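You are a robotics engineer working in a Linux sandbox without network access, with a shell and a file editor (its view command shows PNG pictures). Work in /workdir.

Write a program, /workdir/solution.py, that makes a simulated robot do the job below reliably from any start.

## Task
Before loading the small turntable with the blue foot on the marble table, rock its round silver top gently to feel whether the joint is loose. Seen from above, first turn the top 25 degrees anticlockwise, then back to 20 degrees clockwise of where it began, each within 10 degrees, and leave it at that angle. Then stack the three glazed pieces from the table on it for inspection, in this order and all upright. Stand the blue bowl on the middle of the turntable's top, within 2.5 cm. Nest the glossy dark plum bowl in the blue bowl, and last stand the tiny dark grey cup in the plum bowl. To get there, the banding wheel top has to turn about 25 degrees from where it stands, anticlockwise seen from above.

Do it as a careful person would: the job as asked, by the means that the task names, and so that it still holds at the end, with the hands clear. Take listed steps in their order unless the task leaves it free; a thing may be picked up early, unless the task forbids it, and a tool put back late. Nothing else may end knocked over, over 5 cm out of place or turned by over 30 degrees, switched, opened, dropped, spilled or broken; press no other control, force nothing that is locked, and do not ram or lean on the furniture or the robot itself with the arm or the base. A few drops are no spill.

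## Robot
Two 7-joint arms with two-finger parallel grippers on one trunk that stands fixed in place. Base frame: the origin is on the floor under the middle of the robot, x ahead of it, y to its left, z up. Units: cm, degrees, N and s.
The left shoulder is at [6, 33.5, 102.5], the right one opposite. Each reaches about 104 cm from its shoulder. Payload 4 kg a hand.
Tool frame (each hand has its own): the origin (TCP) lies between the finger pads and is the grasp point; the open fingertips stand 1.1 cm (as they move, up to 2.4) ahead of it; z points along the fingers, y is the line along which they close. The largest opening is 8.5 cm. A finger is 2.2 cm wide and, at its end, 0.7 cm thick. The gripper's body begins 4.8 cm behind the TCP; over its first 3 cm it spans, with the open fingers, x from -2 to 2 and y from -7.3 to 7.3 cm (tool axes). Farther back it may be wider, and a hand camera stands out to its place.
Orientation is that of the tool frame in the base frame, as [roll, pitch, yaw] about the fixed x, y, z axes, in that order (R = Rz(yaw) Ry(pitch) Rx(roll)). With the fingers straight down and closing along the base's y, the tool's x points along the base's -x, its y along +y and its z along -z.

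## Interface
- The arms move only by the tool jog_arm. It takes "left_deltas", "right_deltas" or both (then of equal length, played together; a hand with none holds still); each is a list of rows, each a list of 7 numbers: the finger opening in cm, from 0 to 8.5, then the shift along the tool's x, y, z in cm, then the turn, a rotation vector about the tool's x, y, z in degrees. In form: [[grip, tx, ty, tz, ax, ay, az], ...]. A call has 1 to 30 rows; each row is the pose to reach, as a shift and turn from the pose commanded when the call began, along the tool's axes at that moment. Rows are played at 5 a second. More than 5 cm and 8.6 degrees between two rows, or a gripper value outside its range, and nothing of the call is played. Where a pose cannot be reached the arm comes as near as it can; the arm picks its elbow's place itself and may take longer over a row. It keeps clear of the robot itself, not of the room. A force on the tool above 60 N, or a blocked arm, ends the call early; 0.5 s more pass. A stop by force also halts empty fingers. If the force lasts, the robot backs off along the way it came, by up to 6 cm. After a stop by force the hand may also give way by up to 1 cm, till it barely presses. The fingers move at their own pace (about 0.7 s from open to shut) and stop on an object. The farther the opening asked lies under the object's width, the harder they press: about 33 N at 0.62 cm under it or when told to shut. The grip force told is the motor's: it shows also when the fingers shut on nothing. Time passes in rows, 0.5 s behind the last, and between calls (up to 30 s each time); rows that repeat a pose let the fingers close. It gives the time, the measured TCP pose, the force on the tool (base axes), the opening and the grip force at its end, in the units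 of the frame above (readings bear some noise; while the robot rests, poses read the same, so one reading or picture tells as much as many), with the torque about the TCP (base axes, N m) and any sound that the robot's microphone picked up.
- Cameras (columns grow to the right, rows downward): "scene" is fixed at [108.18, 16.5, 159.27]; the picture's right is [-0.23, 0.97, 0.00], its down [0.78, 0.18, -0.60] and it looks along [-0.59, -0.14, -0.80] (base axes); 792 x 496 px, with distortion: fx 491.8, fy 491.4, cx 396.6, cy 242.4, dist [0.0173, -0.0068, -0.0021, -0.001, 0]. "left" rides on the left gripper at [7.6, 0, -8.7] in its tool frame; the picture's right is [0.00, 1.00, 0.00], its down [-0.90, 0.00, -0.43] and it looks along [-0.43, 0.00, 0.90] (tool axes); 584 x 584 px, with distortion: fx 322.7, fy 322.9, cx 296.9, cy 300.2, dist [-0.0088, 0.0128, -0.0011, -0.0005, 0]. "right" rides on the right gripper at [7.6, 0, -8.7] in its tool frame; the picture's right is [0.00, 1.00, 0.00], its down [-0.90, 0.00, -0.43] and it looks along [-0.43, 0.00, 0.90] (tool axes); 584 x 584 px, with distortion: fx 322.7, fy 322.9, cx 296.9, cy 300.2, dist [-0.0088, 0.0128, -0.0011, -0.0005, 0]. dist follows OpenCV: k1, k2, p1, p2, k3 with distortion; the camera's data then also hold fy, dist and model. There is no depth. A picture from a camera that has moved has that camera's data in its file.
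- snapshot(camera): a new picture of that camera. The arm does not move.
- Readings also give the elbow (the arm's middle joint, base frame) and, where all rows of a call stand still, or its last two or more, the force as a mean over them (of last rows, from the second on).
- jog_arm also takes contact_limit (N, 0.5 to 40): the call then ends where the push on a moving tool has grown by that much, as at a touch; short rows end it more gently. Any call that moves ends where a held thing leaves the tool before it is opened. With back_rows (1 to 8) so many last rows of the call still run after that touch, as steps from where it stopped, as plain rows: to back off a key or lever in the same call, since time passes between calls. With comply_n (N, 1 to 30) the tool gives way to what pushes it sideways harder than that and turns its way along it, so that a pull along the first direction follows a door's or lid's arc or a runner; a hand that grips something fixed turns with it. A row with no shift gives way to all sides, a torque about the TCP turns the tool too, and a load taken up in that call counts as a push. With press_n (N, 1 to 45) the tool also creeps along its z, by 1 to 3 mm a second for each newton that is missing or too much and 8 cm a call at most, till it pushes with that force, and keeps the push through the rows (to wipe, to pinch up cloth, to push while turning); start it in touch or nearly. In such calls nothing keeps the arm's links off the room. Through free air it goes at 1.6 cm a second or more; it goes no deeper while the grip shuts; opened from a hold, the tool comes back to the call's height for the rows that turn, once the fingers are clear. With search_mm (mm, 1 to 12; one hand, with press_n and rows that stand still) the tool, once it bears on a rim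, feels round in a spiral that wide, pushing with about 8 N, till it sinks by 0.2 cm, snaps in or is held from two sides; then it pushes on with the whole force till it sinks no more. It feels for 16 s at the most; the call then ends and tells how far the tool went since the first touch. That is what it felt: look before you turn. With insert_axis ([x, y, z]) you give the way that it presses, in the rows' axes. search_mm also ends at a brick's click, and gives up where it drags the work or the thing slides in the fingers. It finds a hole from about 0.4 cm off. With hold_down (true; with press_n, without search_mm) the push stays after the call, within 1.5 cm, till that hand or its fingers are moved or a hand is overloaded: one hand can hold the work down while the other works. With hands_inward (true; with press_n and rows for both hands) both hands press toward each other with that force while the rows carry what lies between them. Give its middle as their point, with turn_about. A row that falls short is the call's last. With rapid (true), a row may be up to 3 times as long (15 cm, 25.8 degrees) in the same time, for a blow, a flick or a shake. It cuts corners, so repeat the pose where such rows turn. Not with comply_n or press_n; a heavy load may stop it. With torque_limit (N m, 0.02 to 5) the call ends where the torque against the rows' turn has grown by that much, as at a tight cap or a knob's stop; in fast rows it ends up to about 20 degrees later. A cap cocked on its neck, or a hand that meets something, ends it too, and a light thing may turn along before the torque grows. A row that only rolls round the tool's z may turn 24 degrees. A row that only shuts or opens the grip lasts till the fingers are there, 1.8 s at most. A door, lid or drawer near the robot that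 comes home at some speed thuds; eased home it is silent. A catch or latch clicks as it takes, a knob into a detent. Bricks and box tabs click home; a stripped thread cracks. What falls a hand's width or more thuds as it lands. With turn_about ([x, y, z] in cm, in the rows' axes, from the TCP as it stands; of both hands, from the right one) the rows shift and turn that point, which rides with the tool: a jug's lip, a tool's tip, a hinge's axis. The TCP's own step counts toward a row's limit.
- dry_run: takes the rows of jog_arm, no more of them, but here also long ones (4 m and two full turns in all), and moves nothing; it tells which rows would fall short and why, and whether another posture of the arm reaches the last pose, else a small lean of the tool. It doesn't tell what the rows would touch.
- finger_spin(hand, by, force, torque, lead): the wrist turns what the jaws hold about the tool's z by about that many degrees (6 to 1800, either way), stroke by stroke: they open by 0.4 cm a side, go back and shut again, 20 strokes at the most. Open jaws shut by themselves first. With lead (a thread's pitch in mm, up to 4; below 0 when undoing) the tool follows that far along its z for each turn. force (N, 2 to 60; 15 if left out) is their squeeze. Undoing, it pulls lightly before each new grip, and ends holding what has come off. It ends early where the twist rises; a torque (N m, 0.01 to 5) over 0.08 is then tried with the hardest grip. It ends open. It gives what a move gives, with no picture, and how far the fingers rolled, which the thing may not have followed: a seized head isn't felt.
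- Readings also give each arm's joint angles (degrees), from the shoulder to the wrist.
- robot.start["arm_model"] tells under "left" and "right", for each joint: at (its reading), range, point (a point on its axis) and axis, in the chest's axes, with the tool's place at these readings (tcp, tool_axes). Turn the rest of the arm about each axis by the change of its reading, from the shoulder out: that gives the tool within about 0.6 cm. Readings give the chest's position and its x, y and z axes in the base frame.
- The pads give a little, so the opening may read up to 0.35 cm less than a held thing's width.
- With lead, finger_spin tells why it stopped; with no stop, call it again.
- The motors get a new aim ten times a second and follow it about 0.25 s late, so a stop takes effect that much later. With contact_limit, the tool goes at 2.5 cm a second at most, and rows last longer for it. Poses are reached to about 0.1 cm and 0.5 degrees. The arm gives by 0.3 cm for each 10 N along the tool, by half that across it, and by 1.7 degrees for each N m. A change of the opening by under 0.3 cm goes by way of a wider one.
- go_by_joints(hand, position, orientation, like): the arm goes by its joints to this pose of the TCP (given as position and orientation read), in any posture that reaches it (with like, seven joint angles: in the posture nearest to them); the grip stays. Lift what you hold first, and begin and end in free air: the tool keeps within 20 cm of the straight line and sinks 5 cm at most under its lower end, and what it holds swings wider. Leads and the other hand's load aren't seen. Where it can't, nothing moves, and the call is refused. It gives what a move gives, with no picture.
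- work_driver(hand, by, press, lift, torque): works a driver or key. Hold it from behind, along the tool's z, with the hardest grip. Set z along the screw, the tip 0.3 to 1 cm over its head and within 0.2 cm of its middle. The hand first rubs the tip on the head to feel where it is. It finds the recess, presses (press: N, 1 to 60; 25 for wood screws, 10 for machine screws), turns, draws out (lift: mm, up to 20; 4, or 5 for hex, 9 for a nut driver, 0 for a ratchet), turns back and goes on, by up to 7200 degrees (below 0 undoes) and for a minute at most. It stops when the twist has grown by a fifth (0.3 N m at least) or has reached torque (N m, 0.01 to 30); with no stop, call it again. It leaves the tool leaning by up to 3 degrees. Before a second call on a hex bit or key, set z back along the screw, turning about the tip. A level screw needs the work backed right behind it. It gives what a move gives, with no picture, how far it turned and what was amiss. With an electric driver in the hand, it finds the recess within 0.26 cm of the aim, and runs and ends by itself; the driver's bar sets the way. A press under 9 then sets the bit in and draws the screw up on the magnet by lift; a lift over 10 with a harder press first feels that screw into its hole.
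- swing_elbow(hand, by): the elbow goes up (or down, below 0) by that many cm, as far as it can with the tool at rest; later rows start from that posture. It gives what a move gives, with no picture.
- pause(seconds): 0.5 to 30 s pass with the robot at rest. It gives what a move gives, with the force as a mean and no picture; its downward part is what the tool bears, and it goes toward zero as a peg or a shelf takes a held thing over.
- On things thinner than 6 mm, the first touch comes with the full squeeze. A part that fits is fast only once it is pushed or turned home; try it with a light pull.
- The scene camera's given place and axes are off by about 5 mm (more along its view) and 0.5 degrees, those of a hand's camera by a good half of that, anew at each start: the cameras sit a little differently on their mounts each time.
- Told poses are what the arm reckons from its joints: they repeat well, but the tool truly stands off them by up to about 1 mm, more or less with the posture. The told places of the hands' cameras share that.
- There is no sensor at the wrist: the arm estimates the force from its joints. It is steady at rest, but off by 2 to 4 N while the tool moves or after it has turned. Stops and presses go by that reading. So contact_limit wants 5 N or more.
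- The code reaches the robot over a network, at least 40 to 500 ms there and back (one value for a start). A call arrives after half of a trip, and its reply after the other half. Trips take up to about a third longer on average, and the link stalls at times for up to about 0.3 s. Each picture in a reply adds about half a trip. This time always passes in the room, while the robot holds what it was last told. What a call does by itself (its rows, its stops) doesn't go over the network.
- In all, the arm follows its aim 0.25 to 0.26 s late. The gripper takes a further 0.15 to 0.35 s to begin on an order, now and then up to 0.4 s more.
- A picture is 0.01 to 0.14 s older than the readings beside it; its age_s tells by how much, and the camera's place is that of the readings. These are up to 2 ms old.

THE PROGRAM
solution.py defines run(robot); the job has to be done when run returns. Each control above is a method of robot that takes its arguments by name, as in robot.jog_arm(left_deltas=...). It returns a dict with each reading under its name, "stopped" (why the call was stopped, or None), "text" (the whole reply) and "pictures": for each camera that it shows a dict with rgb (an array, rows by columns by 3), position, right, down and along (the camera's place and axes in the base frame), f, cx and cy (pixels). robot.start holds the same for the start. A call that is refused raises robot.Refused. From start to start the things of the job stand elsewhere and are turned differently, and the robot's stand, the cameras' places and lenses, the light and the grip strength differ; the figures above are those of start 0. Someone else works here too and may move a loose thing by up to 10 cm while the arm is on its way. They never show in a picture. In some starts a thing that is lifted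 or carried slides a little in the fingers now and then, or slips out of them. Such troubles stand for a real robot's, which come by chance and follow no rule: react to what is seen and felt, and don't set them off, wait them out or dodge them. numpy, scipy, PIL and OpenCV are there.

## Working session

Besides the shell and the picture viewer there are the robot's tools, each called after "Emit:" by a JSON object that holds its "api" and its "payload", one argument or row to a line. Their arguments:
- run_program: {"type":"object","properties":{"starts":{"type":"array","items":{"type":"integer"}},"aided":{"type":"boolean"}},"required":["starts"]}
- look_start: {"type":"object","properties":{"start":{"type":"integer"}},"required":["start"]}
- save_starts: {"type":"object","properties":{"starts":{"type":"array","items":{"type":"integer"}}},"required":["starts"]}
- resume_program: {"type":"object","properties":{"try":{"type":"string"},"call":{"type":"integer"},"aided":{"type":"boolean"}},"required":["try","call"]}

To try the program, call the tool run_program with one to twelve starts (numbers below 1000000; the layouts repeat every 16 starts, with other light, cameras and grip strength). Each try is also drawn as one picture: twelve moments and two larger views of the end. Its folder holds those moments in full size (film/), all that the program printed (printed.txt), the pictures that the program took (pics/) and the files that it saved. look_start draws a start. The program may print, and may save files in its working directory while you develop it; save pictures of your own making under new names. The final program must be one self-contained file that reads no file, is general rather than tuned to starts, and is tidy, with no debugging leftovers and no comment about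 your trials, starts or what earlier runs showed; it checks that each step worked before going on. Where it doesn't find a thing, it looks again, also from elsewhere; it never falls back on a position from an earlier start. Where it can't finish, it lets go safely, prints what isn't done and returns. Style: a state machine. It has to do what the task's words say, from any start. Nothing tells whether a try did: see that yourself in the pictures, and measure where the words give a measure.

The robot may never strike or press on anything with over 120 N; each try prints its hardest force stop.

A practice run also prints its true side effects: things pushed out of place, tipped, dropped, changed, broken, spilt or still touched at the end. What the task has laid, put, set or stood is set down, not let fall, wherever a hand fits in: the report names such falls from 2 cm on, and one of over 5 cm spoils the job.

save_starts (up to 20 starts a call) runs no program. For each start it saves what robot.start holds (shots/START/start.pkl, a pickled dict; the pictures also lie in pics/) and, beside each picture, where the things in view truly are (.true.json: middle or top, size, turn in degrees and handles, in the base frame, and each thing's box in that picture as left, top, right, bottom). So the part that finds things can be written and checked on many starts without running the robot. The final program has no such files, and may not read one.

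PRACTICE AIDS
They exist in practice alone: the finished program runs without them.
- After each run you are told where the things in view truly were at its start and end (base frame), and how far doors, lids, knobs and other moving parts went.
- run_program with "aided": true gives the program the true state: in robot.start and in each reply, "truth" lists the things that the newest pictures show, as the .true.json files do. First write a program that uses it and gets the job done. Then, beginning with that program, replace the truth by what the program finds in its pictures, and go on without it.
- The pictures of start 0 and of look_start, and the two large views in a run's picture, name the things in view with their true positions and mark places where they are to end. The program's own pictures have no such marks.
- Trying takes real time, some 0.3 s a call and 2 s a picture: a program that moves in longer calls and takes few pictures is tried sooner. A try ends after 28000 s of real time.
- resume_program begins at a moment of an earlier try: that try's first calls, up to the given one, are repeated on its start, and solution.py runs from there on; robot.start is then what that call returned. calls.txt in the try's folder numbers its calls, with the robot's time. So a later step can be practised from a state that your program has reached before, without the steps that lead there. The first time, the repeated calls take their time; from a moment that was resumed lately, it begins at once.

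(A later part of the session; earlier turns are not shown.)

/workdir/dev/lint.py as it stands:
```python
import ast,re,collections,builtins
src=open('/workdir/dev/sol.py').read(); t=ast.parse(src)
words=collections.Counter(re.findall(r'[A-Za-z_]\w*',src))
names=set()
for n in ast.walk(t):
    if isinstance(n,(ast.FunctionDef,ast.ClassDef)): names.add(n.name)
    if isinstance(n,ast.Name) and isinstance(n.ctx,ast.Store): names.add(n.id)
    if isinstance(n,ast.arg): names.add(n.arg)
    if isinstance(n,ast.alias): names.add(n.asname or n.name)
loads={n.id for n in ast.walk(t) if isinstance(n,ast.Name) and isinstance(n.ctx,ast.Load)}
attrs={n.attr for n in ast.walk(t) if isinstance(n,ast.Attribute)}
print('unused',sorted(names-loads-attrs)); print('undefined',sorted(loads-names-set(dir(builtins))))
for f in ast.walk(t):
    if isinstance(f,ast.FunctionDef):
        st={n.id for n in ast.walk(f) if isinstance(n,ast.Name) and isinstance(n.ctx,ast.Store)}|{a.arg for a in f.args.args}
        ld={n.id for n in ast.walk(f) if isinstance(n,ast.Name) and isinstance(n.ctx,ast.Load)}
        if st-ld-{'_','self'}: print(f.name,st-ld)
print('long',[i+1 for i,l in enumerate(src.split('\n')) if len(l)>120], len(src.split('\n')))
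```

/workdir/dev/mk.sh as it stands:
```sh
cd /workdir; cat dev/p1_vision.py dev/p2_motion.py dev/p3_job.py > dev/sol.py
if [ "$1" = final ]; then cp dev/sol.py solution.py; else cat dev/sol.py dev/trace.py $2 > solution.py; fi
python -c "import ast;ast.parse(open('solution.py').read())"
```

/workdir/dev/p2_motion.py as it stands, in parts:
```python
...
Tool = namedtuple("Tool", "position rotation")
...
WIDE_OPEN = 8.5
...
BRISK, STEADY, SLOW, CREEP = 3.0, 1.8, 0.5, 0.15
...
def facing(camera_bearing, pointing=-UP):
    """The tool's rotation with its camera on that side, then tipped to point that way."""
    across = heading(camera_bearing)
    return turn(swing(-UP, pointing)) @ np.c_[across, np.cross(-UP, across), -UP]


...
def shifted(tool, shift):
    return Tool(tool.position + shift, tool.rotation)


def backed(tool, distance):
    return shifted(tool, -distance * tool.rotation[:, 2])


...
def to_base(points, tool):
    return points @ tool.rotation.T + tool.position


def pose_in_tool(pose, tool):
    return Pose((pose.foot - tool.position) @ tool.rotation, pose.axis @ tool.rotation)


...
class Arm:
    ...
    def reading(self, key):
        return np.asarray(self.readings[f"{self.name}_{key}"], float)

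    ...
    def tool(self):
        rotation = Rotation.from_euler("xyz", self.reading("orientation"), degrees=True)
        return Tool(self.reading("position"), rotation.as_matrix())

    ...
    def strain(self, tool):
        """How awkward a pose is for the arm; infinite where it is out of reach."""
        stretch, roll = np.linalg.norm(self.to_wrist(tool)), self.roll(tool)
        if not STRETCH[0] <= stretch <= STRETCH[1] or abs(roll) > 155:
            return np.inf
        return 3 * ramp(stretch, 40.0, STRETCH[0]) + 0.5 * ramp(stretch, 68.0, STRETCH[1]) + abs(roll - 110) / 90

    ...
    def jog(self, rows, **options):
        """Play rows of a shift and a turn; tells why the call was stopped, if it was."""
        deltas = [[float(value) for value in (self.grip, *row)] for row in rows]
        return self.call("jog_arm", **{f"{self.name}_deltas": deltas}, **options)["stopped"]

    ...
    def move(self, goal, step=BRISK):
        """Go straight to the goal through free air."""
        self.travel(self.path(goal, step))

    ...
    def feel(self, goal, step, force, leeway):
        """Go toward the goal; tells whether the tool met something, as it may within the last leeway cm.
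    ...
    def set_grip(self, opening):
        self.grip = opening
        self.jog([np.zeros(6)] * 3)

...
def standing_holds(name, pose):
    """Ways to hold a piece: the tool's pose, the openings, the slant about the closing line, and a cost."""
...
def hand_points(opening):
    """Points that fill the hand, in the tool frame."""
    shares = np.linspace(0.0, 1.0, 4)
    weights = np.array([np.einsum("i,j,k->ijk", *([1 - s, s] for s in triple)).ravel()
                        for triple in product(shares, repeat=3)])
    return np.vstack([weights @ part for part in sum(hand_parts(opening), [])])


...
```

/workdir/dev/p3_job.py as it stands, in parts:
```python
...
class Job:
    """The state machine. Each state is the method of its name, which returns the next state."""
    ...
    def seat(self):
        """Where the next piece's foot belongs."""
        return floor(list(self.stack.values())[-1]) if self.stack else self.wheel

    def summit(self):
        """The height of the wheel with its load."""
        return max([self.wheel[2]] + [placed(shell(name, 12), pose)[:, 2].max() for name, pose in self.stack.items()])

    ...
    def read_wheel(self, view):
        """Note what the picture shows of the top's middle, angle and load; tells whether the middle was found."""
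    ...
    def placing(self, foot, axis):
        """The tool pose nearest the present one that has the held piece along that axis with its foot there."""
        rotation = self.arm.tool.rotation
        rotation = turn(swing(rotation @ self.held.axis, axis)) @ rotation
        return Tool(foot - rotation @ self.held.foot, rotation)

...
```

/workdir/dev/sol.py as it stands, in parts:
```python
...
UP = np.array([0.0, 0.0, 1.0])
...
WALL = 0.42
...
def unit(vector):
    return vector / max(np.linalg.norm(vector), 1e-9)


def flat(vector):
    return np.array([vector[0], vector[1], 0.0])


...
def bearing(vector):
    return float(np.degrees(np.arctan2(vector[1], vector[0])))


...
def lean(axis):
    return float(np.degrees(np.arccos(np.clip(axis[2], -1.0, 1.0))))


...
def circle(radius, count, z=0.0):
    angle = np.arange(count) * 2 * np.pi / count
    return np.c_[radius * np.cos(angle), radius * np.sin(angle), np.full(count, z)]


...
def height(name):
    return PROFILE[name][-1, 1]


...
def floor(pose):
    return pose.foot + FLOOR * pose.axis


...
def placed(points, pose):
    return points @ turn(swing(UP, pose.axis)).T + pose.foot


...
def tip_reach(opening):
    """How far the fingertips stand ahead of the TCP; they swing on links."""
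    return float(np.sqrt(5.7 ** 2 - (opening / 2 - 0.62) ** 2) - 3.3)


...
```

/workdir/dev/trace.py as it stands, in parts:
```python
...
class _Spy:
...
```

```bash
cd /workdir; cat > dev/probe_lv.py <<'E'

def run(robot):
    st = robot.start
    st['pictures'] = {h: robot.snapshot(camera=h)['pictures'][h] for h in ('left', 'right')}
    j = Job(_Spy(robot)); _J[:] = [j, 'probe']
    j.arm = arm = j.arms[1]
    v = arm.look()
    j.wheel = np.array([*_T['top']['centre'][:2], 82.4]); j.aims = []
    def show(t): print(t, arm.tool.position, arm.reading('contact_force'), {n: (_T[n]['centre'], _T[n].get('tilt')) for n in ('blue', 'plum')}, _T['top']['now'])
    def look():
        j.stack = {}; arm.grip = WIDE_OPEN; arm.move(home); j.read_wheel(arm.look())
        print('  seen: lean', round(lean(j.stack['plum'].axis), 1), 'offset', j.stack['plum'].foot - j.stack['blue'].foot)
    home = arm.tool
    look(); show('start')
    for k in range(2):
        shift = flat(j.stack['blue'].foot - j.stack['plum'].foot)
        spot, arm.grip = j.seat(), 2.5
        rotation = facing(bearing(spot - arm.shoulder) - arm.side * 120)
        touch = Tool(spot + UP * tip_reach(arm.grip), rotation)
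        arm.move(shifted(touch, UP * 9.0))
        arm.move(shifted(touch, UP * 1.5), STEADY)
        print(arm.feel(shifted(touch, -UP * 1.2), CREEP, force=5, leeway=2.0)); show('touch')
        arm.jog([(*(share * shift @ arm.tool.rotation), 0, 0, 0) for share in [0, 0, *np.linspace(0, 1, 8), 1, 1]], press_n=8); show('dragged')
        arm.move(shifted(arm.tool, UP * 0.9), CREEP)
        arm.move(shifted(arm.tool, UP * 8.0), STEADY); show('up')
        look()
E
bash dev/mk.sh dev dev/probe_lv.py
```

```text
(no output)
```

Emit:
{"api": "resume_program", "payload": {
  "try": "028_start231",
  "call": 79,
  "aided": true
}}

```text
start 231: the program ran to its end; ended at 203 s after 21 calls; force stops 0; side effects: none; picture: runs/037_start231/film.png
truly, at the start (base frame, cm): banding wheel top middle [55.0, 1.0, 81.7], turned to 90.0 degrees (shut 0.0, open 360.0); glazed bowl middle [48.2, -28.0, 79.1], turned -83.0 degrees; banding wheel plate top [55.0, 1.0, 82.4], turned 180.0 degrees; glazed bowl middle [67.9, -16.1, 78.8], turned -5.0 degrees; glazed bowl top [48.2, -28.0, 76.6], turned -83.0 degrees; glazed cup middle [54.2, 31.8, 78.3], turned -112.0 degrees; plum bowl top [67.9, -16.1, 76.6], turned -5.0 degrees; calliper leg middle [52.9, -39.7, 76.6], turned to 0.0 degrees (shut 0.0, open 60.0); calliper wing nut middle [45.5, -42.0, 77.4], turned to 0.0 degrees (shut 0.0, open 180.0); banding wheel middle [55.0, 1.0, 78.1], turned 90.0 degrees; wooden callipers middle [54.3, -43.8, 76.9], turned 180.0 degrees; wine glass middle [72.0, -51.0, 85.7], turned 180.0 degrees; stirring stick middle [77.9, 22.0, 85.3], turned -177.0 degrees; glaze brush middle [77.1, 23.0, 85.4], turned -174.0 degrees; white wine bottle middle [85.0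, -41.0, 90.8], turned -100.0 degrees
truly, at the end (base frame, cm): banding wheel top middle [55.0, 1.0, 81.7], turned to 72.0 degrees (shut 0.0, open 360.0); glazed bowl middle [55.2, 1.0, 85.6], turned -56.0 degrees; banding wheel plate top [55.0, 1.0, 82.4], turned 162.0 degrees; glazed bowl middle [55.1, 0.8, 86.1], turned 35.0 degrees; glazed bowl top [55.2, 1.0, 83.0], turned -56.0 degrees; glazed cup middle [54.2, 31.8, 78.3], turned -112.0 degrees; plum bowl top [55.0, 0.7, 83.9], turned 35.0 degrees; banding wheel middle [55.0, 1.0, 78.1], turned 90.0 degrees; stirring stick middle [77.9, 22.0, 85.3], turned -177.0 degrees; glaze brush middle [77.1, 23.0, 85.4], turned -174.0 degrees; brush beaker middle [80.0, 23.0, 80.8], turned 180.0 degrees; calliper leg middle [52.9, -39.7, 76.6], turned to 0.0 degrees (shut 0.0, open 60.0)
truly, parts that move: banding wheel top turns from 0 (shut) to 360 (open) degrees: 90 at the start, 69.7 to 115.7 on the way, 72 at the end; calliper leg turns from 0 (shut) to 60 (open) degrees: 0 at the start, 0 to 0 on the way, 0 at the end; calliper wing nut turns from 0 (shut) to 180 (open) degrees: 0 at the start, 0 to 0 on the way, 0 at the end
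  seen: lean 5.4 offset [-0.48 -0.47  1.01]
start [49.03 -0.65 97.97] [-0.9 -0.5  0.2] {'blue': ([55.2, 1.0, 85.6], 0), 'plum': ([55.0, 0.7, 86.2], 6)} 70.5
True
touch [54.53  0.39 86.56] [-0.2  0.1  0.5] {'blue': ([55.2, 1.0, 85.6], 0), 'plum': ([55.0, 0.7, 86.2], 6)} 70.3
dragged [54.91  0.77 86.44] [-4.5 -2.9  7.5] {'blue': ([55.2, 1.0, 85.6], 0), 'plum': ([55.0, 0.7, 86.2], 5)} 69.7
up [54.97  0.94 94.83] [-0.2 -1.4 -2.1] {'blue': ([55.2, 1.0, 85.6], 0), 'plum': ([55.0, 0.7, 86.2], 5)} 70.0
  seen: lean 5.1 offset [-0.34 -0.55  1.03]
True
touch [54.61  0.42 86.51] [ 0.1 -1.2  0.6] {'blue': ([55.2, 1.0, 85.6], 0), 'plum': ([55.0, 0.7, 86.2], 5)} 70.0
dragged [55.05  0.75 86.38] [-2.6 -3.5  6.9] {'blue': ([55.2, 1.0, 85.6], 0), 'plum': ([55.1, 0.8, 86.1], 4)} 74.2
up [54.95  0.99 94.79] [-0.1  0.4 -3.5] {'blue': ([55.2, 1.0, 85.6], 0), 'plum': ([55.1, 0.8, 86.1], 4)} 72.0
  seen: lean 3.8 offset [-0.16 -0.45  0.97]
```

```bash
cd /workdir; python - <<'E'
s=open('dev/probe_lv.py').read()
s=s[:s.index("    for k in range(2):")]+'''    for k in range(2):
        pose = j.stack['plum']
        rim = placed(circle(6.2, 72, height('plum')), pose)
        high = rim[np.argmax(rim[:, 2])]
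        level = floor(j.stack['blue'])[2] + height('plum')
        arm.grip = 0.3
        rotation = facing(bearing(high - arm.shoulder) - arm.side * 120)
        goal = Tool(flat(high) + UP * (level + 0.1 + tip_reach(arm.grip)), rotation)
        print('high', high, 'level', level)
        arm.move(shifted(goal, UP * 6.0))
        arm.move(shifted(goal, UP * 1.8), STEADY)
        for dz in (0.8, 0.5, 0.25, 0.0):
            print(arm.feel(shifted(goal, UP * dz), CREEP, force=8, leeway=2.0), end=' '); show(f'press {dz}')
        arm.move(shifted(arm.tool, UP * 1.2), CREEP); show('eased')
        arm.move(shifted(arm.tool, UP * 5.0), STEADY); show('up')
        look()
'''
open('dev/probe_lv.py','w').write(s)
E
bash dev/mk.sh dev dev/probe_lv.py
```

```text
(no output)
```

Emit:
{"api": "resume_program", "payload": {
  "try": "028_start231",
  "call": 79,
  "aided": true
}}

```text
start 231: the program ran to its end; ended at 204 s after 25 calls; force stops 0; side effects: none; picture: runs/038_start231/film.png
truly, at the start (base frame, cm): banding wheel top middle [55.0, 1.0, 81.7], turned to 90.0 degrees (shut 0.0, open 360.0); glazed bowl middle [48.2, -28.0, 79.1], turned -83.0 degrees; banding wheel plate top [55.0, 1.0, 82.4], turned 180.0 degrees; glazed bowl middle [67.9, -16.1, 78.8], turned -5.0 degrees; glazed bowl top [48.2, -28.0, 76.6], turned -83.0 degrees; glazed cup middle [54.2, 31.8, 78.3], turned -112.0 degrees; plum bowl top [67.9, -16.1, 76.6], turned -5.0 degrees; calliper leg middle [52.9, -39.7, 76.6], turned to 0.0 degrees (shut 0.0, open 60.0); calliper wing nut middle [45.5, -42.0, 77.4], turned to 0.0 degrees (shut 0.0, open 180.0); banding wheel middle [55.0, 1.0, 78.1], turned 90.0 degrees; wooden callipers middle [54.3, -43.8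, 76.9], turned 180.0 degrees; wine glass middle [72.0, -51.0, 85.7], turned 180.0 degrees; stirring stick middle [77.9, 22.0, 85.3], turned -177.0 degrees; glaze brush middle [77.1, 23.0, 85.4], turned -174.0 degrees; white wine bottle middle [85.0, -41.0, 90.8], turned -100.0 degrees
truly, at the end (base frame, cm): banding wheel top middle [55.0, 1.0, 81.7], turned to 71.8 degrees (shut 0.0, open 360.0); glazed bowl middle [55.2, 1.0, 85.6], turned -57.0 degrees; banding wheel plate top [55.0, 1.0, 82.4], turned 162.0 degrees; glazed bowl middle [55.1, 0.8, 86.1], turned 35.0 degrees; glazed bowl top [55.2, 1.0, 83.0], turned -57.0 degrees; glazed cup middle [54.2, 31.8, 78.3], turned -112.0 degrees; plum bowl top [55.0, 0.7, 83.9], turned 35.0 degrees; banding wheel middle [55.0, 1.0, 78.1], turned 90.0 degrees; stirring stick middle [77.9, 22.0, 85.3], turned -177.0 degrees; glaze brush middle [77.1, 23.0, 85.4], turned -174.0 degrees; brush beaker middle [80.0, 23.0, 80.8], turned 180.0 degrees; calliper leg middle [52.9, -39.7, 76.6], turned to 0.0 degrees (shut 0.0, open 60.0)
truly, parts that move: banding wheel top turns from 0 (shut) to 360 (open) degrees: 90 at the start, 70.5 to 90 on the way, 71.8 at the end; calliper leg turns from 0 (shut) to 60 (open) degrees: 0 at the start, 0 to 0 on the way, 0 at the end; calliper wing nut turns from 0 (shut) to 180 (open) degrees: 0 at the start, 0 to 0 on the way, 0 at the end
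  seen: lean 5.3 offset [-0.49 -0.47  1.01]
start [49.04 -0.62 97.98] [-1.  -0.4  0.1] {'blue': ([55.2, 1.0, 85.6], 0), 'plum': ([55.0, 0.7, 86.2], 6)} 70.5
high [50.46 -3.59 89.63] level 88.67000014519698
False press 0.8 [50.47 -3.52 92.01] [ 0.6 -0.1  1.6] {'blue': ([55.2, 1.0, 85.6], 0), 'plum': ([55.0, 0.7, 86.2], 6)} 70.5
False press 0.5 [50.39 -3.61 91.93] [-0.4  0.6  4.1] {'blue': ([55.2, 0.9, 85.6], 1), 'plum': ([54.9, 0.7, 86.2], 5)} 70.5
True press 0.25 [50.52 -3.64 91.9 ] [-0.2 -1.6  4.2] {'blue': ([55.2, 1.0, 85.6], 0), 'plum': ([55.0, 0.7, 86.2], 5)} 71.7
True press 0.0 [50.45 -3.65 91.81] [-1.7 -1.5  4.2] {'blue': ([55.2, 1.0, 85.6], 0), 'plum': ([55.0, 0.8, 86.2], 5)} 71.3
eased [50.51 -3.56 92.7 ] [-0.7  0.4 -1.7] {'blue': ([55.2, 1.0, 85.6], 0), 'plum': ([55.0, 0.8, 86.2], 5)} 71.2
up [50.42 -3.63 97.81] [-0.9  1.1 -1.9] {'blue': ([55.2, 1.0, 85.6], 0), 'plum': ([55.0, 0.8, 86.2], 5)} 71.2
  seen: lean 4.1 offset [-0.36 -0.36  0.93]
high [50.52 -3.54 89.44] level 88.67000014394881
False press 0.8 [50.54 -3.44 92.02] [ 0.  -1.2  1.7] {'blue': ([55.2, 1.0, 85.6], 0), 'plum': ([55.0, 0.8, 86.2], 5)} 71.2
False press 0.5 [50.52 -3.56 91.87] [0.  0.6 2.9] {'blue': ([55.2, 1.0, 85.6], 0), 'plum': ([55.0, 0.8, 86.2], 5)} 71.2
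False press 0.25 [50.51 -3.55 91.56] [-1.3  0.5  6.1] {'blue': ([55.1, 0.9, 85.7], 3), 'plum': ([55.0, 0.7, 86.3], 2)} 72.1
True press 0.0 [50.59 -3.54 91.72] [-0.8 -1.2  1.8] {'blue': ([55.2, 1.0, 85.6], 0), 'plum': ([55.1, 0.8, 86.1], 4)} 71.9
eased [50.5  -3.53 92.82] [ 2.2 -1.3 -3.6] {'blue': ([55.2, 1.0, 85.6], 0), 'plum': ([55.1, 0.8, 86.1], 4)} 71.8
up [50.55 -3.58 97.77] [ 0.4 -0.6 -2.3] {'blue': ([55.2, 1.0, 85.6], 0), 'plum': ([55.1, 0.8, 86.1], 4)} 71.8
  seen: lean 3.4 offset [-0.17 -0.39  0.95]
```

```bash
cd /workdir; cat > dev/t46.py <<'E'
import glob,re,ast,numpy as np,sys
rows=[]
for f in sorted(glob.glob('runs/0*/log.txt')):
    if f<'runs/'+sys.argv[1]: continue
    st=None;T={};prev=None
    for l in open(f):
        if not l.startswith(' '): st=l.split()[:2]; continue
        m=re.search(r'P=(\[.*?\]) o=([\d.-]+)',l)
        old=dict(T)
        for n,v in re.findall(r'(blue|plum)=(\(\[.*?\).?)',l): T[n]=ast.literal_eval(v.strip())
        if m:
            P=np.array(eval(m.group(1)));o=float(m.group(2))
            if st==['SET_DOWN','plum'] and prev is not None and prev<1 and o>2 and 'plum' in old and 'blue' in old and old['plum'][0][2]>85:
                b=np.array(old['blue'][0]); u=(b-P)[:2]; u/=np.linalg.norm(u); w=np.array([-u[1],u[0]])
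                d=np.array(old['plum'][0])-b; e=np.array(T['plum'][0])-T['blue'][0]
                rows.append((round(d[:2]@u,2),round(d[:2]@w,2),round(d[2]-.3,1),old['plum'][2],old['blue'][2],'->',round(e[:2]@u,2),round(e[:2]@w,2),T['plum'][2],f[5:-8]))
            prev=o
for r in sorted(rows): print(*r, '***' if r[8]>2 else '')
E
python dev/t46.py 009
```

```text
-0.28 -0.0 1.7 1 0 -> 0.0 0.0 0 011_start13 
-0.25 0.17 1.9 2 0 -> -0.06 -0.08 0 011_start5 
-0.21 0.07 1.7 1 0 -> 0.07 -0.07 0 014_start214 
-0.21 0.08 1.3 1 0 -> -0.07 0.07 0 009_start0 
-0.2 0.1 1.4 0 0 -> -0.2 0.1 0 011_start4 
-0.16 0.26 1.4 3 0 -> -0.14 0.03 0 027_start8 
-0.14 -0.01 1.6 2 0 -> -0.22 0.06 0 011_start6 
-0.14 -0.01 1.8 1 0 -> -0.36 0.06 6 011_start10 ***
-0.14 0.01 1.8 2 0 -> 0.06 -0.08 0 011_start1 
-0.08 -0.06 1.6 1 0 -> 0.0 0.0 0 028_start235 
-0.08 0.06 1.4 0 0 -> -0.22 0.04 0 014_start213 
-0.08 0.06 1.6 1 0 -> -0.3 0.11 0 022_start13 
-0.07 -0.07 1.6 1 0 -> 0.07 0.07 1 028_start237 
-0.07 -0.07 1.9 0 0 -> 0.0 0.0 0 011_start14 
-0.07 0.07 1.9 1 0 -> -0.21 0.08 0 011_start3 
-0.07 0.08 1.6 1 0 -> -0.36 -0.05 6 028_start231 ***
-0.06 0.08 1.4 1 0 -> -0.08 -0.06 0 014_start211 
-0.06 0.08 1.6 2 0 -> 0.08 0.06 0 016_start211 
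-0.06 0.08 1.7 1 0 -> -0.28 0.05 0 014_start216 
-0.06 0.08 1.8 2 0 -> -0.36 -0.01 6 011_start7 ***
-0.03 0.14 1.5 1 0 -> -0.22 0.02 0 028_start229 
-0.02 0.14 2.2 2 0 -> 0.0 0.0 0 011_start9 
-0.01 -0.14 1.6 1 0 -> -0.14 0.01 0 020_start14 
0.0 0.0 1.6 1 0 -> -0.22 0.06 0 028_start233 
0.0 0.0 1.8 0 0 -> -0.21 0.08 0 011_start12 
0.0 0.0 1.8 0 0 -> -0.14 0.0 0 011_start8 
0.0 0.0 1.8 2 0 -> -0.14 -0.0 0 009_start2 
0.01 0.14 1.5 2 0 -> -0.07 0.08 0 022_start0 
0.07 0.07 0.0 0 0 -> 0.07 0.07 0 028_start224 
0.07 0.07 1.5 2 0 -> -0.07 0.07 0 019_start12 
0.07 0.07 1.5 2 0 -> 0.0 0.0 0 012_start17 
0.07 0.07 1.9 0 0 -> -0.36 -0.05 6 009_start11 ***
0.08 0.06 1.3 2 0 -> -0.14 0.01 2 014_start215 
0.08 0.06 1.6 2 0 -> -0.28 0.05 5 012_start19 ***
0.14 -0.04 1.6 2 0 -> -0.27 0.08 4 022_start3 ***
0.14 -0.01 1.5 2 0 -> -0.14 0.01 0 012_start27 
0.14 -0.01 1.5 2 0 -> 0.0 0.0 0 014_start208 
0.14 0.01 1.6 2 0 -> 0.0 0.0 0 012_start23 
0.14 0.14 1.4 3 0 -> -0.0 -0.14 0 012_start16 
0.16 0.11 1.5 2 0 -> -0.42 0.08 7 012_start20 ***
0.22 0.02 1.3 1 0 -> -0.17 -0.11 0 012_start24 
0.22 0.03 1.3 3 0 -> -0.08 -0.06 0 012_start18 
0.24 0.18 1.3 2 0 -> -0.16 -0.12 0 014_start219 
0.28 -0.02 1.3 1 0 -> -0.07 0.08 0 028_start232 
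0.28 -0.01 1.5 3 0 -> 0.0 0.0 0 014_start212 
0.28 0.0 1.5 2 0 -> 0.07 0.07 0 022_start10 
0.28 0.01 1.3 3 2 -> -0.07 0.07 0 027_start2 
0.28 0.03 1.3 3 0 -> -0.28 -0.03 0 022_start5 
0.28 0.03 1.5 3 1 -> 0.08 -0.06 0 027_start15 
0.28 0.05 1.4 3 1 -> -0.28 -0.05 5 028_start236 ***
0.29 -0.13 1.4 3 0 -> -0.14 -0.0 0 014_start218 
0.3 0.09 1.4 0 0 -> 0.08 0.06 0 027_start4 
0.34 -0.13 1.4 4 0 -> -0.16 -0.12 0 028_start227 
0.35 -0.07 1.4 3 0 -> -0.14 0.0 0 019_start1 
0.35 0.08 1.6 2 0 -> -0.07 0.07 0 014_start209 
0.35 0.1 1.5 2 0 -> 0.08 -0.07 0 012_start25 
0.36 -0.05 1.3 4 0 -> -0.14 -0.01 0 028_start238 
0.36 -0.04 1.4 3 0 -> -0.15 0.13 0 014_start210 
0.39 0.21 1.6 3 0 -> -0.08 0.06 0 019_start9 
0.41 0.18 1.4 3 0 -> -0.2 -0.09 0 012_start22 
0.42 -0.02 1.2 4 1 -> -0.29 -0.13 0 028_start239 
0.42 0.0 1.3 3 2 -> 0.07 -0.07 0 012_start15 
0.42 0.02 1.6 2 1 -> -0.07 0.07 0 028_start225 
0.42 0.03 1.4 2 1 -> -0.43 0.11 7 014_start217 ***
0.42 0.04 1.5 3 0 -> -0.28 -0.03 0 012_start21 
```

```bash
cd /workdir; python - <<'E'
s=open('dev/probe_lv.py').read()
s=s[:s.index("    for k in range(2):")]+'''    for k in range(1):
        pose = j.stack['plum']
        rim = placed(circle(6.2, 72, height('plum')), pose)
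        high = rim[np.argmax(rim[:, 2])]
        level = floor(j.stack['blue'])[2] + height('plum')
        arm.grip = 0.3
        inward = unit(flat(pose.axis))
        rotation = facing(bearing(inward))
        goal = Tool(flat(high) + UP * (level + 0.1 + tip_reach(arm.grip)) + 0.5 * inward, rotation)
        way = UP - 1.0 * inward
        print('high', high, 'level', level)
        arm.move(shifted(goal, UP * 6.0))
        arm.move(shifted(goal, way * 1.5), STEADY)
        for dz in (0.8, 0.55, 0.3, 0.0):
            print(arm.feel(shifted(goal, way * dz), CREEP, force=20, leeway=2.0), end=' '); show(f'press {dz}')
        arm.move(shifted(arm.tool, UP * 1.2), CREEP); show('eased')
        arm.move(shifted(arm.tool, UP * 5.0), STEADY); show('up')
        look()
'''
open('dev/probe_lv.py','w').write(s)
E
bash dev/mk.sh dev dev/probe_lv.py
```

```text
(no output)
```

Emit:
{"api": "resume_program", "payload": {
  "try": "028_start231",
  "call": 79,
  "aided": true
}}

```text
start 231: the program crashed; ended at 182 s after 13 calls; force stops 0; side effects: none; picture: runs/039_start231/film.png
truly, at the start (base frame, cm): banding wheel top middle [55.0, 1.0, 81.7], turned to 90.0 degrees (shut 0.0, open 360.0); glazed bowl middle [48.2, -28.0, 79.1], turned -83.0 degrees; banding wheel plate top [55.0, 1.0, 82.4], turned 180.0 degrees; glazed bowl middle [67.9, -16.1, 78.8], turned -5.0 degrees; glazed bowl top [48.2, -28.0, 76.6], turned -83.0 degrees; glazed cup middle [54.2, 31.8, 78.3], turned -112.0 degrees; plum bowl top [67.9, -16.1, 76.6], turned -5.0 degrees; calliper leg middle [52.9, -39.7, 76.6], turned to 0.0 degrees (shut 0.0, open 60.0); calliper wing nut middle [45.5, -42.0, 77.4], turned to 0.0 degrees (shut 0.0, open 180.0);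 banding wheel middle [55.0, 1.0, 78.1], turned 90.0 degrees; wooden callipers middle [54.3, -43.8, 76.9], turned 180.0 degrees; wine glass middle [72.0, -51.0, 85.7], turned 180.0 degrees; stirring stick middle [77.9, 22.0, 85.3], turned -177.0 degrees; glaze brush middle [77.1, 23.0, 85.4], turned -174.0 degrees; white wine bottle middle [85.0, -41.0, 90.8], turned -100.0 degrees
truly, at the end (base frame, cm): banding wheel top middle [55.0, 1.0, 81.7], turned to 70.6 degrees (shut 0.0, open 360.0); glazed bowl middle [55.5, 1.2, 85.6], turned -58.0 degrees; banding wheel plate top [55.0, 1.0, 82.4], turned 161.0 degrees; glazed bowl middle [55.6, 1.3, 86.1], turned 33.0 degrees; glazed bowl top [55.5, 1.2, 83.0], turned -58.0 degrees; glazed cup middle [54.2, 31.8, 78.3], turned -112.0 degrees; plum bowl top [55.7, 1.3, 83.8], turned 33.0 degrees; banding wheel middle [55.0, 1.0, 78.1], turned 90.0 degrees; stirring stick middle [77.9, 22.0, 85.3], turned -177.0 degrees; glaze brush middle [77.1, 23.0, 85.4], turned -174.0 degrees; calliper leg middle [52.9, -39.7, 76.6], turned to 0.0 degrees (shut 0.0, open 60.0); brush beaker middle [80.0, 23.0, 80.8], turned 180.0 degrees; calliper wing nut middle [45.5, -42.0, 77.4], turned to 0.0 degrees (shut 0.0, open 180.0); wooden callipers middle [54.3, -43.8, 76.9], turned 180.0 degrees
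truly, parts that move: banding wheel top turns from 0 (shut) to 360 (open) degrees: 90 at the start, 70 to 90 on the way, 70.6 at the end; calliper leg turns from 0 (shut) to 60 (open) degrees: 0 at the start, 0 to 0 on the way, 0 at the end; calliper wing nut turns from 0 (shut) to 180 (open) degrees: 0 at the start, 0 to 0 on the way, 0 at the end
  seen: lean 5.3 offset [-0.49 -0.48  1.02]
start [49.04 -0.62 97.98] [-0.9 -0.4  0.2] {'blue': ([55.2, 1.0, 85.6], 0), 'plum': ([55.0, 0.7, 86.2], 6)} 70.5
high [50.46 -3.59 89.64] level 88.67000014864814
False press 0.8 [50.25 -3.79 92.01] [-2.2 -2.6  2.9] {'blue': ([55.2, 1.0, 85.6], 0), 'plum': ([55.0, 0.7, 86.2], 6)} 70.0
False press 0.55 [50.42 -3.68 91.91] [ 1.  -0.4  5. ] {'blue': ([55.2, 1.0, 85.6], 1), 'plum': ([55.0, 0.7, 86.2], 5)} 71.4
False press 0.3 [50.58 -3.54 91.85] [-4.2 -3.7  9.9] {'blue': ([55.3, 1.1, 85.6], 0), 'plum': ([55.1, 0.8, 86.1], 5)} 71.7
False press 0.0 [50.73 -3.24 91.05] [-4.1 -3.3 10.3] {'blue': ([55.5, 1.2, 85.6], 1), 'plum': ([55.6, 1.2, 86.1], 3)} 71.4
Traceback (most recent call last):
  File "solution.py", line 1490, in run
    arm.move(shifted(arm.tool, UP * 1.2), CREEP); show('eased')
    ~~~~~~~~^^^^^^^^^^^^^^^^^^^^^^^^^^^^^^^^^^^^
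  File "solution.py", line 688, in move
    self.travel(self.path(goal, step))
    ~~~~~~~~~~~^^^^^^^^^^^^^^^^^^^^^^^
  File "solution.py", line 684, in travel
    raise Snag(f"the {self.name} arm did not get where it should: {stopped or 'it fell short'}")
<run_path>.Snag: the right arm did not get where it should: stopped in row 9 (right hand): the held thing left the tool; the commanded pose is now the measured one
```

```bash
cd /workdir; python - <<'E'
s=open('dev/probe_lv.py').read()
s=s[:s.index("    for k in range(1):")]+'''    for k in range(1):
        pose = j.stack.pop('plum')
        inward = unit(flat(pose.axis))
        holds = [(t, jw) for t, jw, sl, c in list(standing_holds('plum', pose))[:22] if sl == 0]
        tool, jaws = min([holds[2], holds[5]], key=lambda h: arm.strain(h[0]))
        def over_rim(t): return j.summit() + 0.15 - to_base(hand_points(WALL), t)[:, 2].min()
        print('backed by', over_rim(tool))
        tool = backed(tool, over_rim(tool))
        arm.grip = jaws.release
        arm.move(backed(tool, 5.0))
        arm.feel(tool, SLOW, force=8, leeway=0.4); show('at rim')
        arm.set_grip(jaws.squeeze); show(f'pinched {arm.opening}')
        j.held = pose_in_tool(pose, arm.tool)
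        goal = j.placing(j.seat(), unit(UP - np.radians(2) * inward))
        goal = shifted(goal, UP * over_rim(goal))
        arm.move(shifted(goal, UP * 0.4), CREEP); show('levelled')
        arm.move(goal, CREEP); show('lowered')
        arm.set_grip(jaws.release); show('released')
        arm.move(backed(arm.tool, 3.5), SLOW); show('up')
        look()
'''
open('dev/probe_lv.py','w').write(s)
E
bash dev/mk.sh dev dev/probe_lv.py
```

```text
(no output)
```

Emit:
{"api": "resume_program", "payload": {
  "try": "028_start231",
  "call": 79,
  "aided": true
}}

```text
start 231: the program ran to its end; ended at 182 s after 14 calls; force stops 0; side effects: none; picture: runs/040_start231/film.png
truly, at the start (base frame, cm): banding wheel top middle [55.0, 1.0, 81.7], turned to 90.0 degrees (shut 0.0, open 360.0); glazed bowl middle [48.2, -28.0, 79.1], turned -83.0 degrees; banding wheel plate top [55.0, 1.0, 82.4], turned 180.0 degrees; glazed bowl middle [67.9, -16.1, 78.8], turned -5.0 degrees; glazed bowl top [48.2, -28.0, 76.6], turned -83.0 degrees; glazed cup middle [54.2, 31.8, 78.3], turned -112.0 degrees; plum bowl top [67.9, -16.1, 76.6], turned -5.0 degrees; calliper leg middle [52.9, -39.7, 76.6], turned to 0.0 degrees (shut 0.0, open 60.0); calliper wing nut middle [45.5, -42.0, 77.4], turned to 0.0 degrees (shut 0.0, open 180.0); banding wheel middle [55.0, 1.0, 78.1], turned 90.0 degrees; wooden callipers middle [54.3, -43.8, 76.9], turned 180.0 degrees; wine glass middle [72.0, -51.0, 85.7], turned 180.0 degrees; stirring stick middle [77.9, 22.0, 85.3], turned -177.0 degrees; glaze brush middle [77.1, 23.0, 85.4], turned -174.0 degrees; white wine bottle middle [85.0, -41.0, 90.8], turned -100.0 degrees
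truly, at the end (base frame, cm): banding wheel top middle [55.0, 1.0, 81.7], turned to 70.4 degrees (shut 0.0, open 360.0); glazed bowl middle [55.2, 0.4, 85.6], turned -62.0 degrees; banding wheel plate top [55.0, 1.0, 82.4], turned 160.0 degrees; glazed bowl middle [55.0, 0.4, 86.1], turned 30.0 degrees; glazed bowl top [55.2, 0.4, 83.0], turned -62.0 degrees; glazed cup middle [54.2, 31.8, 78.3], turned -112.0 degrees; plum bowl top [54.9, 0.3, 83.8], turned 30.0 degrees; banding wheel middle [55.0, 1.0, 78.1], turned 90.0 degrees; stirring stick middle [77.9, 22.0, 85.3], turned -177.0 degrees; glaze brush middle [77.1, 23.0, 85.4], turned -174.0 degrees; brush beaker middle [80.0, 23.0, 80.8], turned 180.0 degrees; calliper leg middle [52.9, -39.7, 76.6], turned to 0.0 degrees (shut 0.0, open 60.0)
truly, parts that move: banding wheel top turns from 0 (shut) to 360 (open) degrees: 90 at the start, 70.3 to 90 on the way, 70.4 at the end; calliper leg turns from 0 (shut) to 60 (open) degrees: 0 at the start, 0 to 0 on the way, 0 at the end; calliper wing nut turns from 0 (shut) to 180 (open) degrees: 0 at the start, 0 to 0 on the way, 0 at the end
  seen: lean 5.4 offset [-0.48 -0.49  1.02]
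start [49.04 -0.62 97.98] [-0.9 -0.5  0.2] {'blue': ([55.2, 1.0, 85.6], 0), 'plum': ([55.0, 0.7, 86.2], 6)} 70.5
backed by 0.5666056188697297
at rim [50.53 -4.01 91.31] [ 0.6 -3.   1.1] {'blue': ([55.2, 1.0, 85.6], 0), 'plum': ([55.0, 0.7, 86.2], 6)} 70.5
pinched 0.37 [50.53 -3.96 91.36] [ 1.1 -1.9  0.5] {'blue': ([55.2, 0.4, 85.6], 0), 'plum': ([54.9, 0.2, 86.2], 6)} 70.3
levelled [50.38 -4.24 91.73] [ 0.8 -1.9 -3.1] {'blue': ([55.2, 0.4, 85.6], 0), 'plum': ([55.0, 0.3, 87.1], 2)} 70.4
lowered [50.36 -4.12 91.44] [-0.7 -2.1 -1.4] {'blue': ([55.2, 0.4, 85.6], 0), 'plum': ([55.0, 0.4, 86.8], 1)} 70.4
released [50.37 -4.11 91.44] [ 1.  -2.  -0.1] {'blue': ([55.2, 0.4, 85.6], 0), 'plum': ([55.0, 0.4, 86.1], 3)} 70.4
up [49.8  -4.82 94.83] [ 0.8 -3.  -0.7] {'blue': ([55.2, 0.4, 85.6], 0), 'plum': ([55.0, 0.4, 86.1], 3)} 70.4
  seen: lean 1.4 offset [-0.16 -0.12  0.89]
```

```bash
cd /workdir; bash dev/mk.sh dev; python dev/lint.py
```

```text
unused ['_', '__init__', 'approach', 'carry', 'find_piece', 'inspect', 'lift', 'pick_up', 'recover', 'set_down', 'study_fallen_cup', 'turn_wheel']
undefined ['trouble']
long [] 1392
```

Emit:
{"api": "run_program", "payload": {
  "starts": [34,143,93,71,74],
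  "aided": true
}}

```text
start 34: the program ran to its end; ended at 200 s after 100 calls; force stops 0; side effects: none; picture: runs/041_start34/film.png
truly, at the start (base frame, cm): banding wheel top middle [50.0, 1.0, 81.7], turned to 90.0 degrees (shut 0.0, open 360.0); glazed bowl middle [62.0, -30.2, 79.1], turned -91.0 degrees; banding wheel plate top [50.0, 1.0, 82.4], turned 180.0 degrees; glazed bowl middle [77.2, -11.1, 78.8], turned 137.0 degrees; glazed bowl top [62.0, -30.2, 76.6], turned -91.0 degrees; glazed cup middle [53.9, 40.4, 78.3], turned -14.0 degrees; plum bowl top [77.2, -11.1, 76.6], turned 137.0 degrees; stirring stick middle [72.9, 22.0, 85.3], turned -177.0 degrees; glaze brush middle [72.1, 23.0, 85.4], turned -174.0 degrees; glaze jar lid middle [73.0, 37.0, 84.4], turned -90.0 degrees; brush beaker middle [75.0, 23.0, 80.8], turned 180.0 degrees; glaze jar middle [73.0, 37.0, 80.4], turned -90.0 degrees; banding wheel middle [50.0, 1.0, 78.1], turned 90.0 degrees; calliper leg middle [47.9, -39.7, 76.6], turned to 0.0 degrees (shut 0.0, open 60.0); calliper wing nut middle [40.5, -42.0, 77.4], turned to 0.0 degrees (shut 0.0, open 180.0); wooden callipers middle [49.3, -43.8, 76.9], turned 180.0 degrees
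truly, at the end (base frame, cm): banding wheel top middle [50.0, 1.0, 81.7], turned to 67.8 degrees (shut 0.0, open 360.0); glazed bowl middle [50.2, 1.2, 85.6], turned -65.0 degrees; banding wheel plate top [50.0, 1.0, 82.4], turned 158.0 degrees; glazed bowl middle [50.0, 1.1, 85.9], turned -174.0 degrees; glazed bowl top [50.2, 1.2, 83.0], turned -65.0 degrees; glazed cup middle [50.0, 1.1, 86.0], turned -53.0 degrees; plum bowl top [50.0, 1.1, 83.6], turned -174.0 degrees; calliper wing nut middle [40.5, -42.0, 77.4], turned to 0.0 degrees (shut 0.0, open 180.0); calliper leg middle [47.9, -39.7, 76.6], turned to 0.0 degrees (shut 0.0, open 60.0); wooden callipers middle [49.3, -43.8, 76.9], turned 180.0 degrees; wine glass middle [67.0, -51.0, 85.7], turned 180.0 degrees; lid middle [80.0, -41.0, 104.7], turned -100.0 degrees; glaze jar lid middle [73.0, 37.0, 84.4], turned -90.0 degrees; rubber stamp middle [46.0, -60.0, 79.5], turned -90.0 degrees; stirring stick middle [72.9, 22.0, 85.3], turned -177.0 degrees; glaze brush middle [72.1, 23.0, 85.4], turned -174.0 degrees
truly, parts that move: banding wheel top turns from 0 (shut) to 360 (open) degrees: 90 at the start, 67.8 to 115.5 on the way, 67.8 at the end; calliper leg turns from 0 (shut) to 60 (open) degrees: 0 at the start, 0 to 0 on the way, 0 at the end; calliper wing nut turns from 0 (shut) to 180 (open) degrees: 0 at the start, 0 to 0 on the way, 0 at the end
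Done: the top was rocked and stands at -25 degrees, with the pieces stacked on it.

start 143: the program ran to its end; ended at 226 s after 106 calls; force stops 0; side effects: none; picture: runs/041_start143/film.png
truly, at the start (base frame, cm): banding wheel top middle [55.0, -4.0, 81.7], turned to 90.0 degrees (shut 0.0, open 360.0); glazed bowl middle [56.6, -30.7, 79.1], turned -86.0 degrees; banding wheel plate top [55.0, -4.0, 82.4], turned 180.0 degrees; glazed bowl middle [84.9, -16.5, 78.8], turned 153.0 degrees; glazed bowl top [56.6, -30.7, 76.6], turned -86.0 degrees; glazed cup middle [55.7, 34.1, 78.3], turned 118.0 degrees; plum bowl top [84.9, -16.5, 76.6], turned 153.0 degrees; banding wheel middle [55.0, -4.0, 78.1], turned 90.0 degrees; calliper wing nut middle [45.5, -47.0, 77.4], turned to 0.0 degrees (shut 0.0, open 180.0); stirring stick middle [77.9, 17.0, 85.3], turned -177.0 degrees; calliper leg middle [52.9, -44.7, 76.6], turned to 0.0 degrees (shut 0.0, open 60.0); glaze brush middle [77.1, 18.0, 85.4], turned -174.0 degrees; glaze jar lid middle [78.0, 32.0, 84.4], turned -90.0 degrees
truly, at the end (base frame, cm): banding wheel top middle [55.0, -4.0, 81.7], turned to 74.3 degrees (shut 0.0, open 360.0); glazed bowl middle [55.1, -3.9, 85.6], turned -84.0 degrees; banding wheel plate top [55.0, -4.0, 82.4], turned 164.0 degrees; glazed bowl middle [55.1, -4.1, 85.9], turned -156.0 degrees; glazed bowl top [55.1, -3.9, 83.0], turned -84.0 degrees; glazed cup middle [55.1, -4.2, 86.0], turned 68.0 degrees; plum bowl top [55.1, -4.1, 83.6], turned -156.0 degrees; calliper wing nut middle [45.5, -47.0, 77.4], turned to 0.0 degrees (shut 0.0, open 180.0); calliper leg middle [52.9, -44.7, 76.6], turned to 0.0 degrees (shut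 0.0, open 60.0); wooden callipers middle [54.3, -48.8, 76.9], turned -180.0 degrees; wine glass middle [72.0, -56.0, 85.7], turned -180.0 degrees; unfired clay bowl middle [55.0, 62.0, 78.7], turned -180.0 degrees; glaze jar lid middle [78.0, 32.0, 84.4], turned -90.0 degrees; rubber stamp middle [51.0, -65.0, 79.5], turned -90.0 degrees
truly, parts that move: banding wheel top turns from 0 (shut) to 360 (open) degrees: 90 at the start, 70.5 to 116.2 on the way, 74.3 at the end; calliper wing nut turns from 0 (shut) to 180 (open) degrees: 0 at the start, 0 to 0 on the way, 0 at the end; calliper leg turns from 0 (shut) to 60 (open) degrees: 0 at the start, 0 to 0 on the way, 0 at the end
Done: the top was rocked and stands at -18 degrees, with the pieces stacked on it.

start 93: the program ran to its end; ended at 195 s after 98 calls; force stops 0; side effects: none; picture: runs/041_start93/film.png
truly, at the start (base frame, cm): banding wheel top middle [55.0, -4.0, 81.7], turned to 90.0 degrees (shut 0.0, open 360.0); glazed bowl middle [59.8, -33.7, 79.1], turned 1.0 degrees; banding wheel plate top [55.0, -4.0, 82.4], turned 180.0 degrees; glazed bowl middle [81.5, -17.6, 78.8], turned -165.0 degrees; glazed bowl top [59.8, -33.7, 76.6], turned 1.0 degrees; glazed cup middle [45.6, 13.3, 78.3], turned -118.0 degrees; plum bowl top [81.5, -17.6, 76.6], turned -165.0 degrees; calliper leg middle [52.9, -44.7, 76.6], turned to 0.0 degrees (shut 0.0, open 60.0); calliper wing nut middle [45.5, -47.0, 77.4], turned to 0.0 degrees (shut 0.0, open 180.0); wooden callipers middle [54.3, -48.8, 76.9], turned 180.0 degrees; wine glass middle [72.0, -56.0, 85.7], turned 180.0 degrees; lid middle [85.0, -46.0, 104.7], turned -100.0 degrees; banding wheel middle [55.0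, -4.0, 78.1], turned 90.0 degrees; rubber stamp middle [51.0, -65.0, 79.5], turned -90.0 degrees; white wine bottle middle [85.0, -46.0, 90.8], turned -100.0 degrees; stirring stick middle [77.9, 17.0, 85.3], turned -177.0 degrees
truly, at the end (base frame, cm): banding wheel top middle [55.0, -4.0, 81.7], turned to 76.2 degrees (shut 0.0, open 360.0); glazed bowl middle [55.1, -3.9, 85.6], turned 52.0 degrees; banding wheel plate top [55.0, -4.0, 82.4], turned 166.0 degrees; glazed bowl middle [55.1, -3.9, 85.9], turned -123.0 degrees; glazed bowl top [55.1, -3.9, 83.0], turned 52.0 degrees; glazed cup middle [55.0, -4.2, 86.0], turned -131.0 degrees; plum bowl top [55.1, -3.9, 83.6], turned -123.0 degrees; calliper wing nut middle [45.5, -47.0, 77.4], turned to 0.0 degrees (shut 0.0, open 180.0); calliper leg middle [52.9, -44.7, 76.6], turned to 0.0 degrees (shut 0.0, open 60.0); wooden callipers middle [54.3, -48.8, 76.9], turned 180.0 degrees; wine glass middle [72.0, -56.0, 85.7], turned 180.0 degrees; unfired clay bowl middle [55.0, 62.0, 78.7], turned 180.0 degrees; glaze jar lid middle [78.0, 32.0, 84.4], turned -90.0 degrees; lid middle [85.0, -46.0, 104.7], turned -100.0 degrees; rubber stamp middle [51.0, -65.0, 79.5], turned -90.0 degrees
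truly, parts that move: banding wheel top turns from 0 (shut) to 360 (open) degrees: 90 at the start, 71.3 to 115 on the way, 76.2 at the end; calliper leg turns from 0 (shut) to 60 (open) degrees: 0 at the start, 0 to 0 on the way, 0 at the end; calliper wing nut turns from 0 (shut) to 180 (open) degrees: 0 at the start, 0 to 0 on the way, 0 at the end
Done: the top was rocked and stands at -15 degrees, with the pieces stacked on it.

start 71: the program ran to its end; ended at 288 s after 157 calls; force stops 0; side effects: none; picture: runs/041_start71/film.png
truly, at the start (base frame, cm): banding wheel top middle [55.0, 1.0, 81.7], turned to 90.0 degrees (shut 0.0, open 360.0); glazed bowl middle [48.2, -28.0, 79.1], turned -83.0 degrees; banding wheel plate top [55.0, 1.0, 82.4], turned 180.0 degrees; glazed bowl middle [67.9, -16.1, 78.8], turned -5.0 degrees; glazed bowl top [48.2, -28.0, 76.6], turned -83.0 degrees; glazed cup middle [54.2, 31.8, 78.3], turned -112.0 degrees; plum bowl top [67.9, -16.1, 76.6], turned -5.0 degrees; banding wheel middle [55.0, 1.0, 78.1], turned 90.0 degrees; stirring stick middle [77.9, 22.0, 85.3], turned -177.0 degrees; glaze brush middle [77.1, 23.0, 85.4], turned -174.0 degrees; calliper leg middle [52.9, -39.7, 76.6], turned to 0.0 degrees (shut 0.0, open 60.0); calliper wing nut middle [45.5, -42.0, 77.4], turned to 0.0 degrees (shut 0.0, open 180.0); brush beaker middle [80.0, 23.0, 80.8], turned 180.0 degrees; glaze jar lid middle [78.0, 37.0, 84.4], turned -90.0 degrees; wooden callipers middle [54.3, -43.8, 76.9], turned 180.0 degrees; wine glass middle [72.0, -51.0, 85.7], turned 180.0 degrees
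truly, at the end (base frame, cm): banding wheel top middle [55.0, 1.0, 81.7], turned to 71.2 degrees (shut 0.0, open 360.0); glazed bowl middle [55.1, 1.2, 85.6], turned -55.0 degrees; banding wheel plate top [55.0, 1.0, 82.4], turned 161.0 degrees; glazed bowl middle [55.1, 1.2, 85.9], turned 20.0 degrees; glazed bowl top [55.1, 1.2, 83.0], turned -55.0 degrees; glazed cup middle [54.9, 1.2, 86.0], turned 71.0 degrees; plum bowl top [55.1, 1.2, 83.6], turned 20.0 degrees; calliper wing nut middle [45.5, -42.0, 77.4], turned to 0.0 degrees (shut 0.0, open 180.0); calliper leg middle [52.9, -39.7, 76.6], turned to 0.0 degrees (shut 0.0, open 60.0); wooden callipers middle [54.3, -43.8, 76.9], turned 180.0 degrees; wine glass middle [72.0, -51.0, 85.7], turned 180.0 degrees; rubber stamp middle [51.0, -60.0, 79.5], turned -90.0 degrees; glaze jar lid middle [78.0, 37.0, 84.4], turned -90.0 degrees
truly, parts that move: banding wheel top turns from 0 (shut) to 360 (open) degrees: 90 at the start, 69.2 to 115.4 on the way, 71.2 at the end; calliper leg turns from 0 (shut) to 60 (open) degrees: 0 at the start, 0 to 0 on the way, 0 at the end; calliper wing nut turns from 0 (shut) to 180 (open) degrees: 0 at the start, 0 to 0 on the way, 0 at the end
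Done: the top was rocked and stands at -21 degrees, with the pieces stacked on it.

start 74: the program ran to its end; ended at 186 s after 99 calls; force stops 0; side effects: none; picture: runs/041_start74/film.png
truly, at the start (base frame, cm): banding wheel top middle [50.0, 1.0, 81.7], turned to 90.0 degrees (shut 0.0, open 360.0); glazed bowl middle [60.0, -28.0, 79.1], turned -180.0 degrees; banding wheel plate top [50.0, 1.0, 82.4], turned 180.0 degrees; glazed bowl middle [80.1, -11.2, 78.8], turned 36.0 degrees; glazed bowl top [60.0, -28.0, 76.6], turned -180.0 degrees; glazed cup middle [45.6, 48.4, 78.3], turned 116.0 degrees; plum bowl top [80.1, -11.2, 76.6], turned 36.0 degrees; stirring stick middle [72.9, 22.0, 85.3], turned -177.0 degrees; glaze brush middle [72.1, 23.0, 85.4], turned -174.0 degrees; banding wheel middle [50.0, 1.0, 78.1], turned 90.0 degrees; brush beaker middle [75.0, 23.0, 80.8], turned -180.0 degrees; glaze jar lid middle [73.0, 37.0, 84.4], turned -90.0 degrees; glaze jar middle [73.0, 37.0, 80.4], turned -90.0 degrees; calliper leg middle [47.9, -39.7, 76.6], turned to 0.0 degrees (shut 0.0, open 60.0); calliper wing nut middle [40.5, -42.0, 77.4], turned to 0.0 degrees (shut 0.0, open 180.0); wooden callipers middle [49.3, -43.8, 76.9], turned -180.0 degrees
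truly, at the end (base frame, cm): banding wheel top middle [50.0, 1.0, 81.7], turned to 67.3 degrees (shut 0.0, open 360.0); glazed bowl middle [50.3, 1.4, 85.6], turned -133.0 degrees; banding wheel plate top [50.0, 1.0, 82.4], turned 157.0 degrees; glazed bowl middle [50.4, 1.4, 85.9], turned 72.0 degrees; glazed bowl top [50.3, 1.4, 83.0], turned -133.0 degrees; glazed cup middle [50.4, 1.6, 86.0], turned 57.0 degrees; plum bowl top [50.4, 1.4, 83.6], turned 72.0 degrees; calliper wing nut middle [40.5, -42.0, 77.4], turned to 0.0 degrees (shut 0.0, open 180.0); calliper leg middle [47.9, -39.7, 76.6], turned to 0.0 degrees (shut 0.0, open 60.0); wooden callipers middle [49.3, -43.8, 76.9], turned -180.0 degrees; wine glass middle [67.0, -51.0, 85.7], turned -180.0 degrees; glaze jar lid middle [73.0, 37.0, 84.4], turned -90.0 degrees; rubber stamp middle [46.0, -60.0, 79.5], turned -90.0 degrees; stirring stick middle [72.9, 22.0, 85.3], turned -177.0 degrees; glaze brush middle [72.1, 23.0, 85.4], turned -174.0 degrees; glaze jar middle [73.0, 37.0, 80.4], turned -90.0 degrees
truly, parts that move: banding wheel top turns from 0 (shut) to 360 (open) degrees: 90 at the start, 67.3 to 114.9 on the way, 67.3 at the end; calliper leg turns from 0 (shut) to 60 (open) degrees: 0 at the start, 0 to 0 on the way, 0 at the end; calliper wing nut turns from 0 (shut) to 180 (open) degrees: 0 at the start, 0 to 0 on the way, 0 at the end
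Done: the top was rocked and stands at -24 degrees, with the pieces stacked on it.
```

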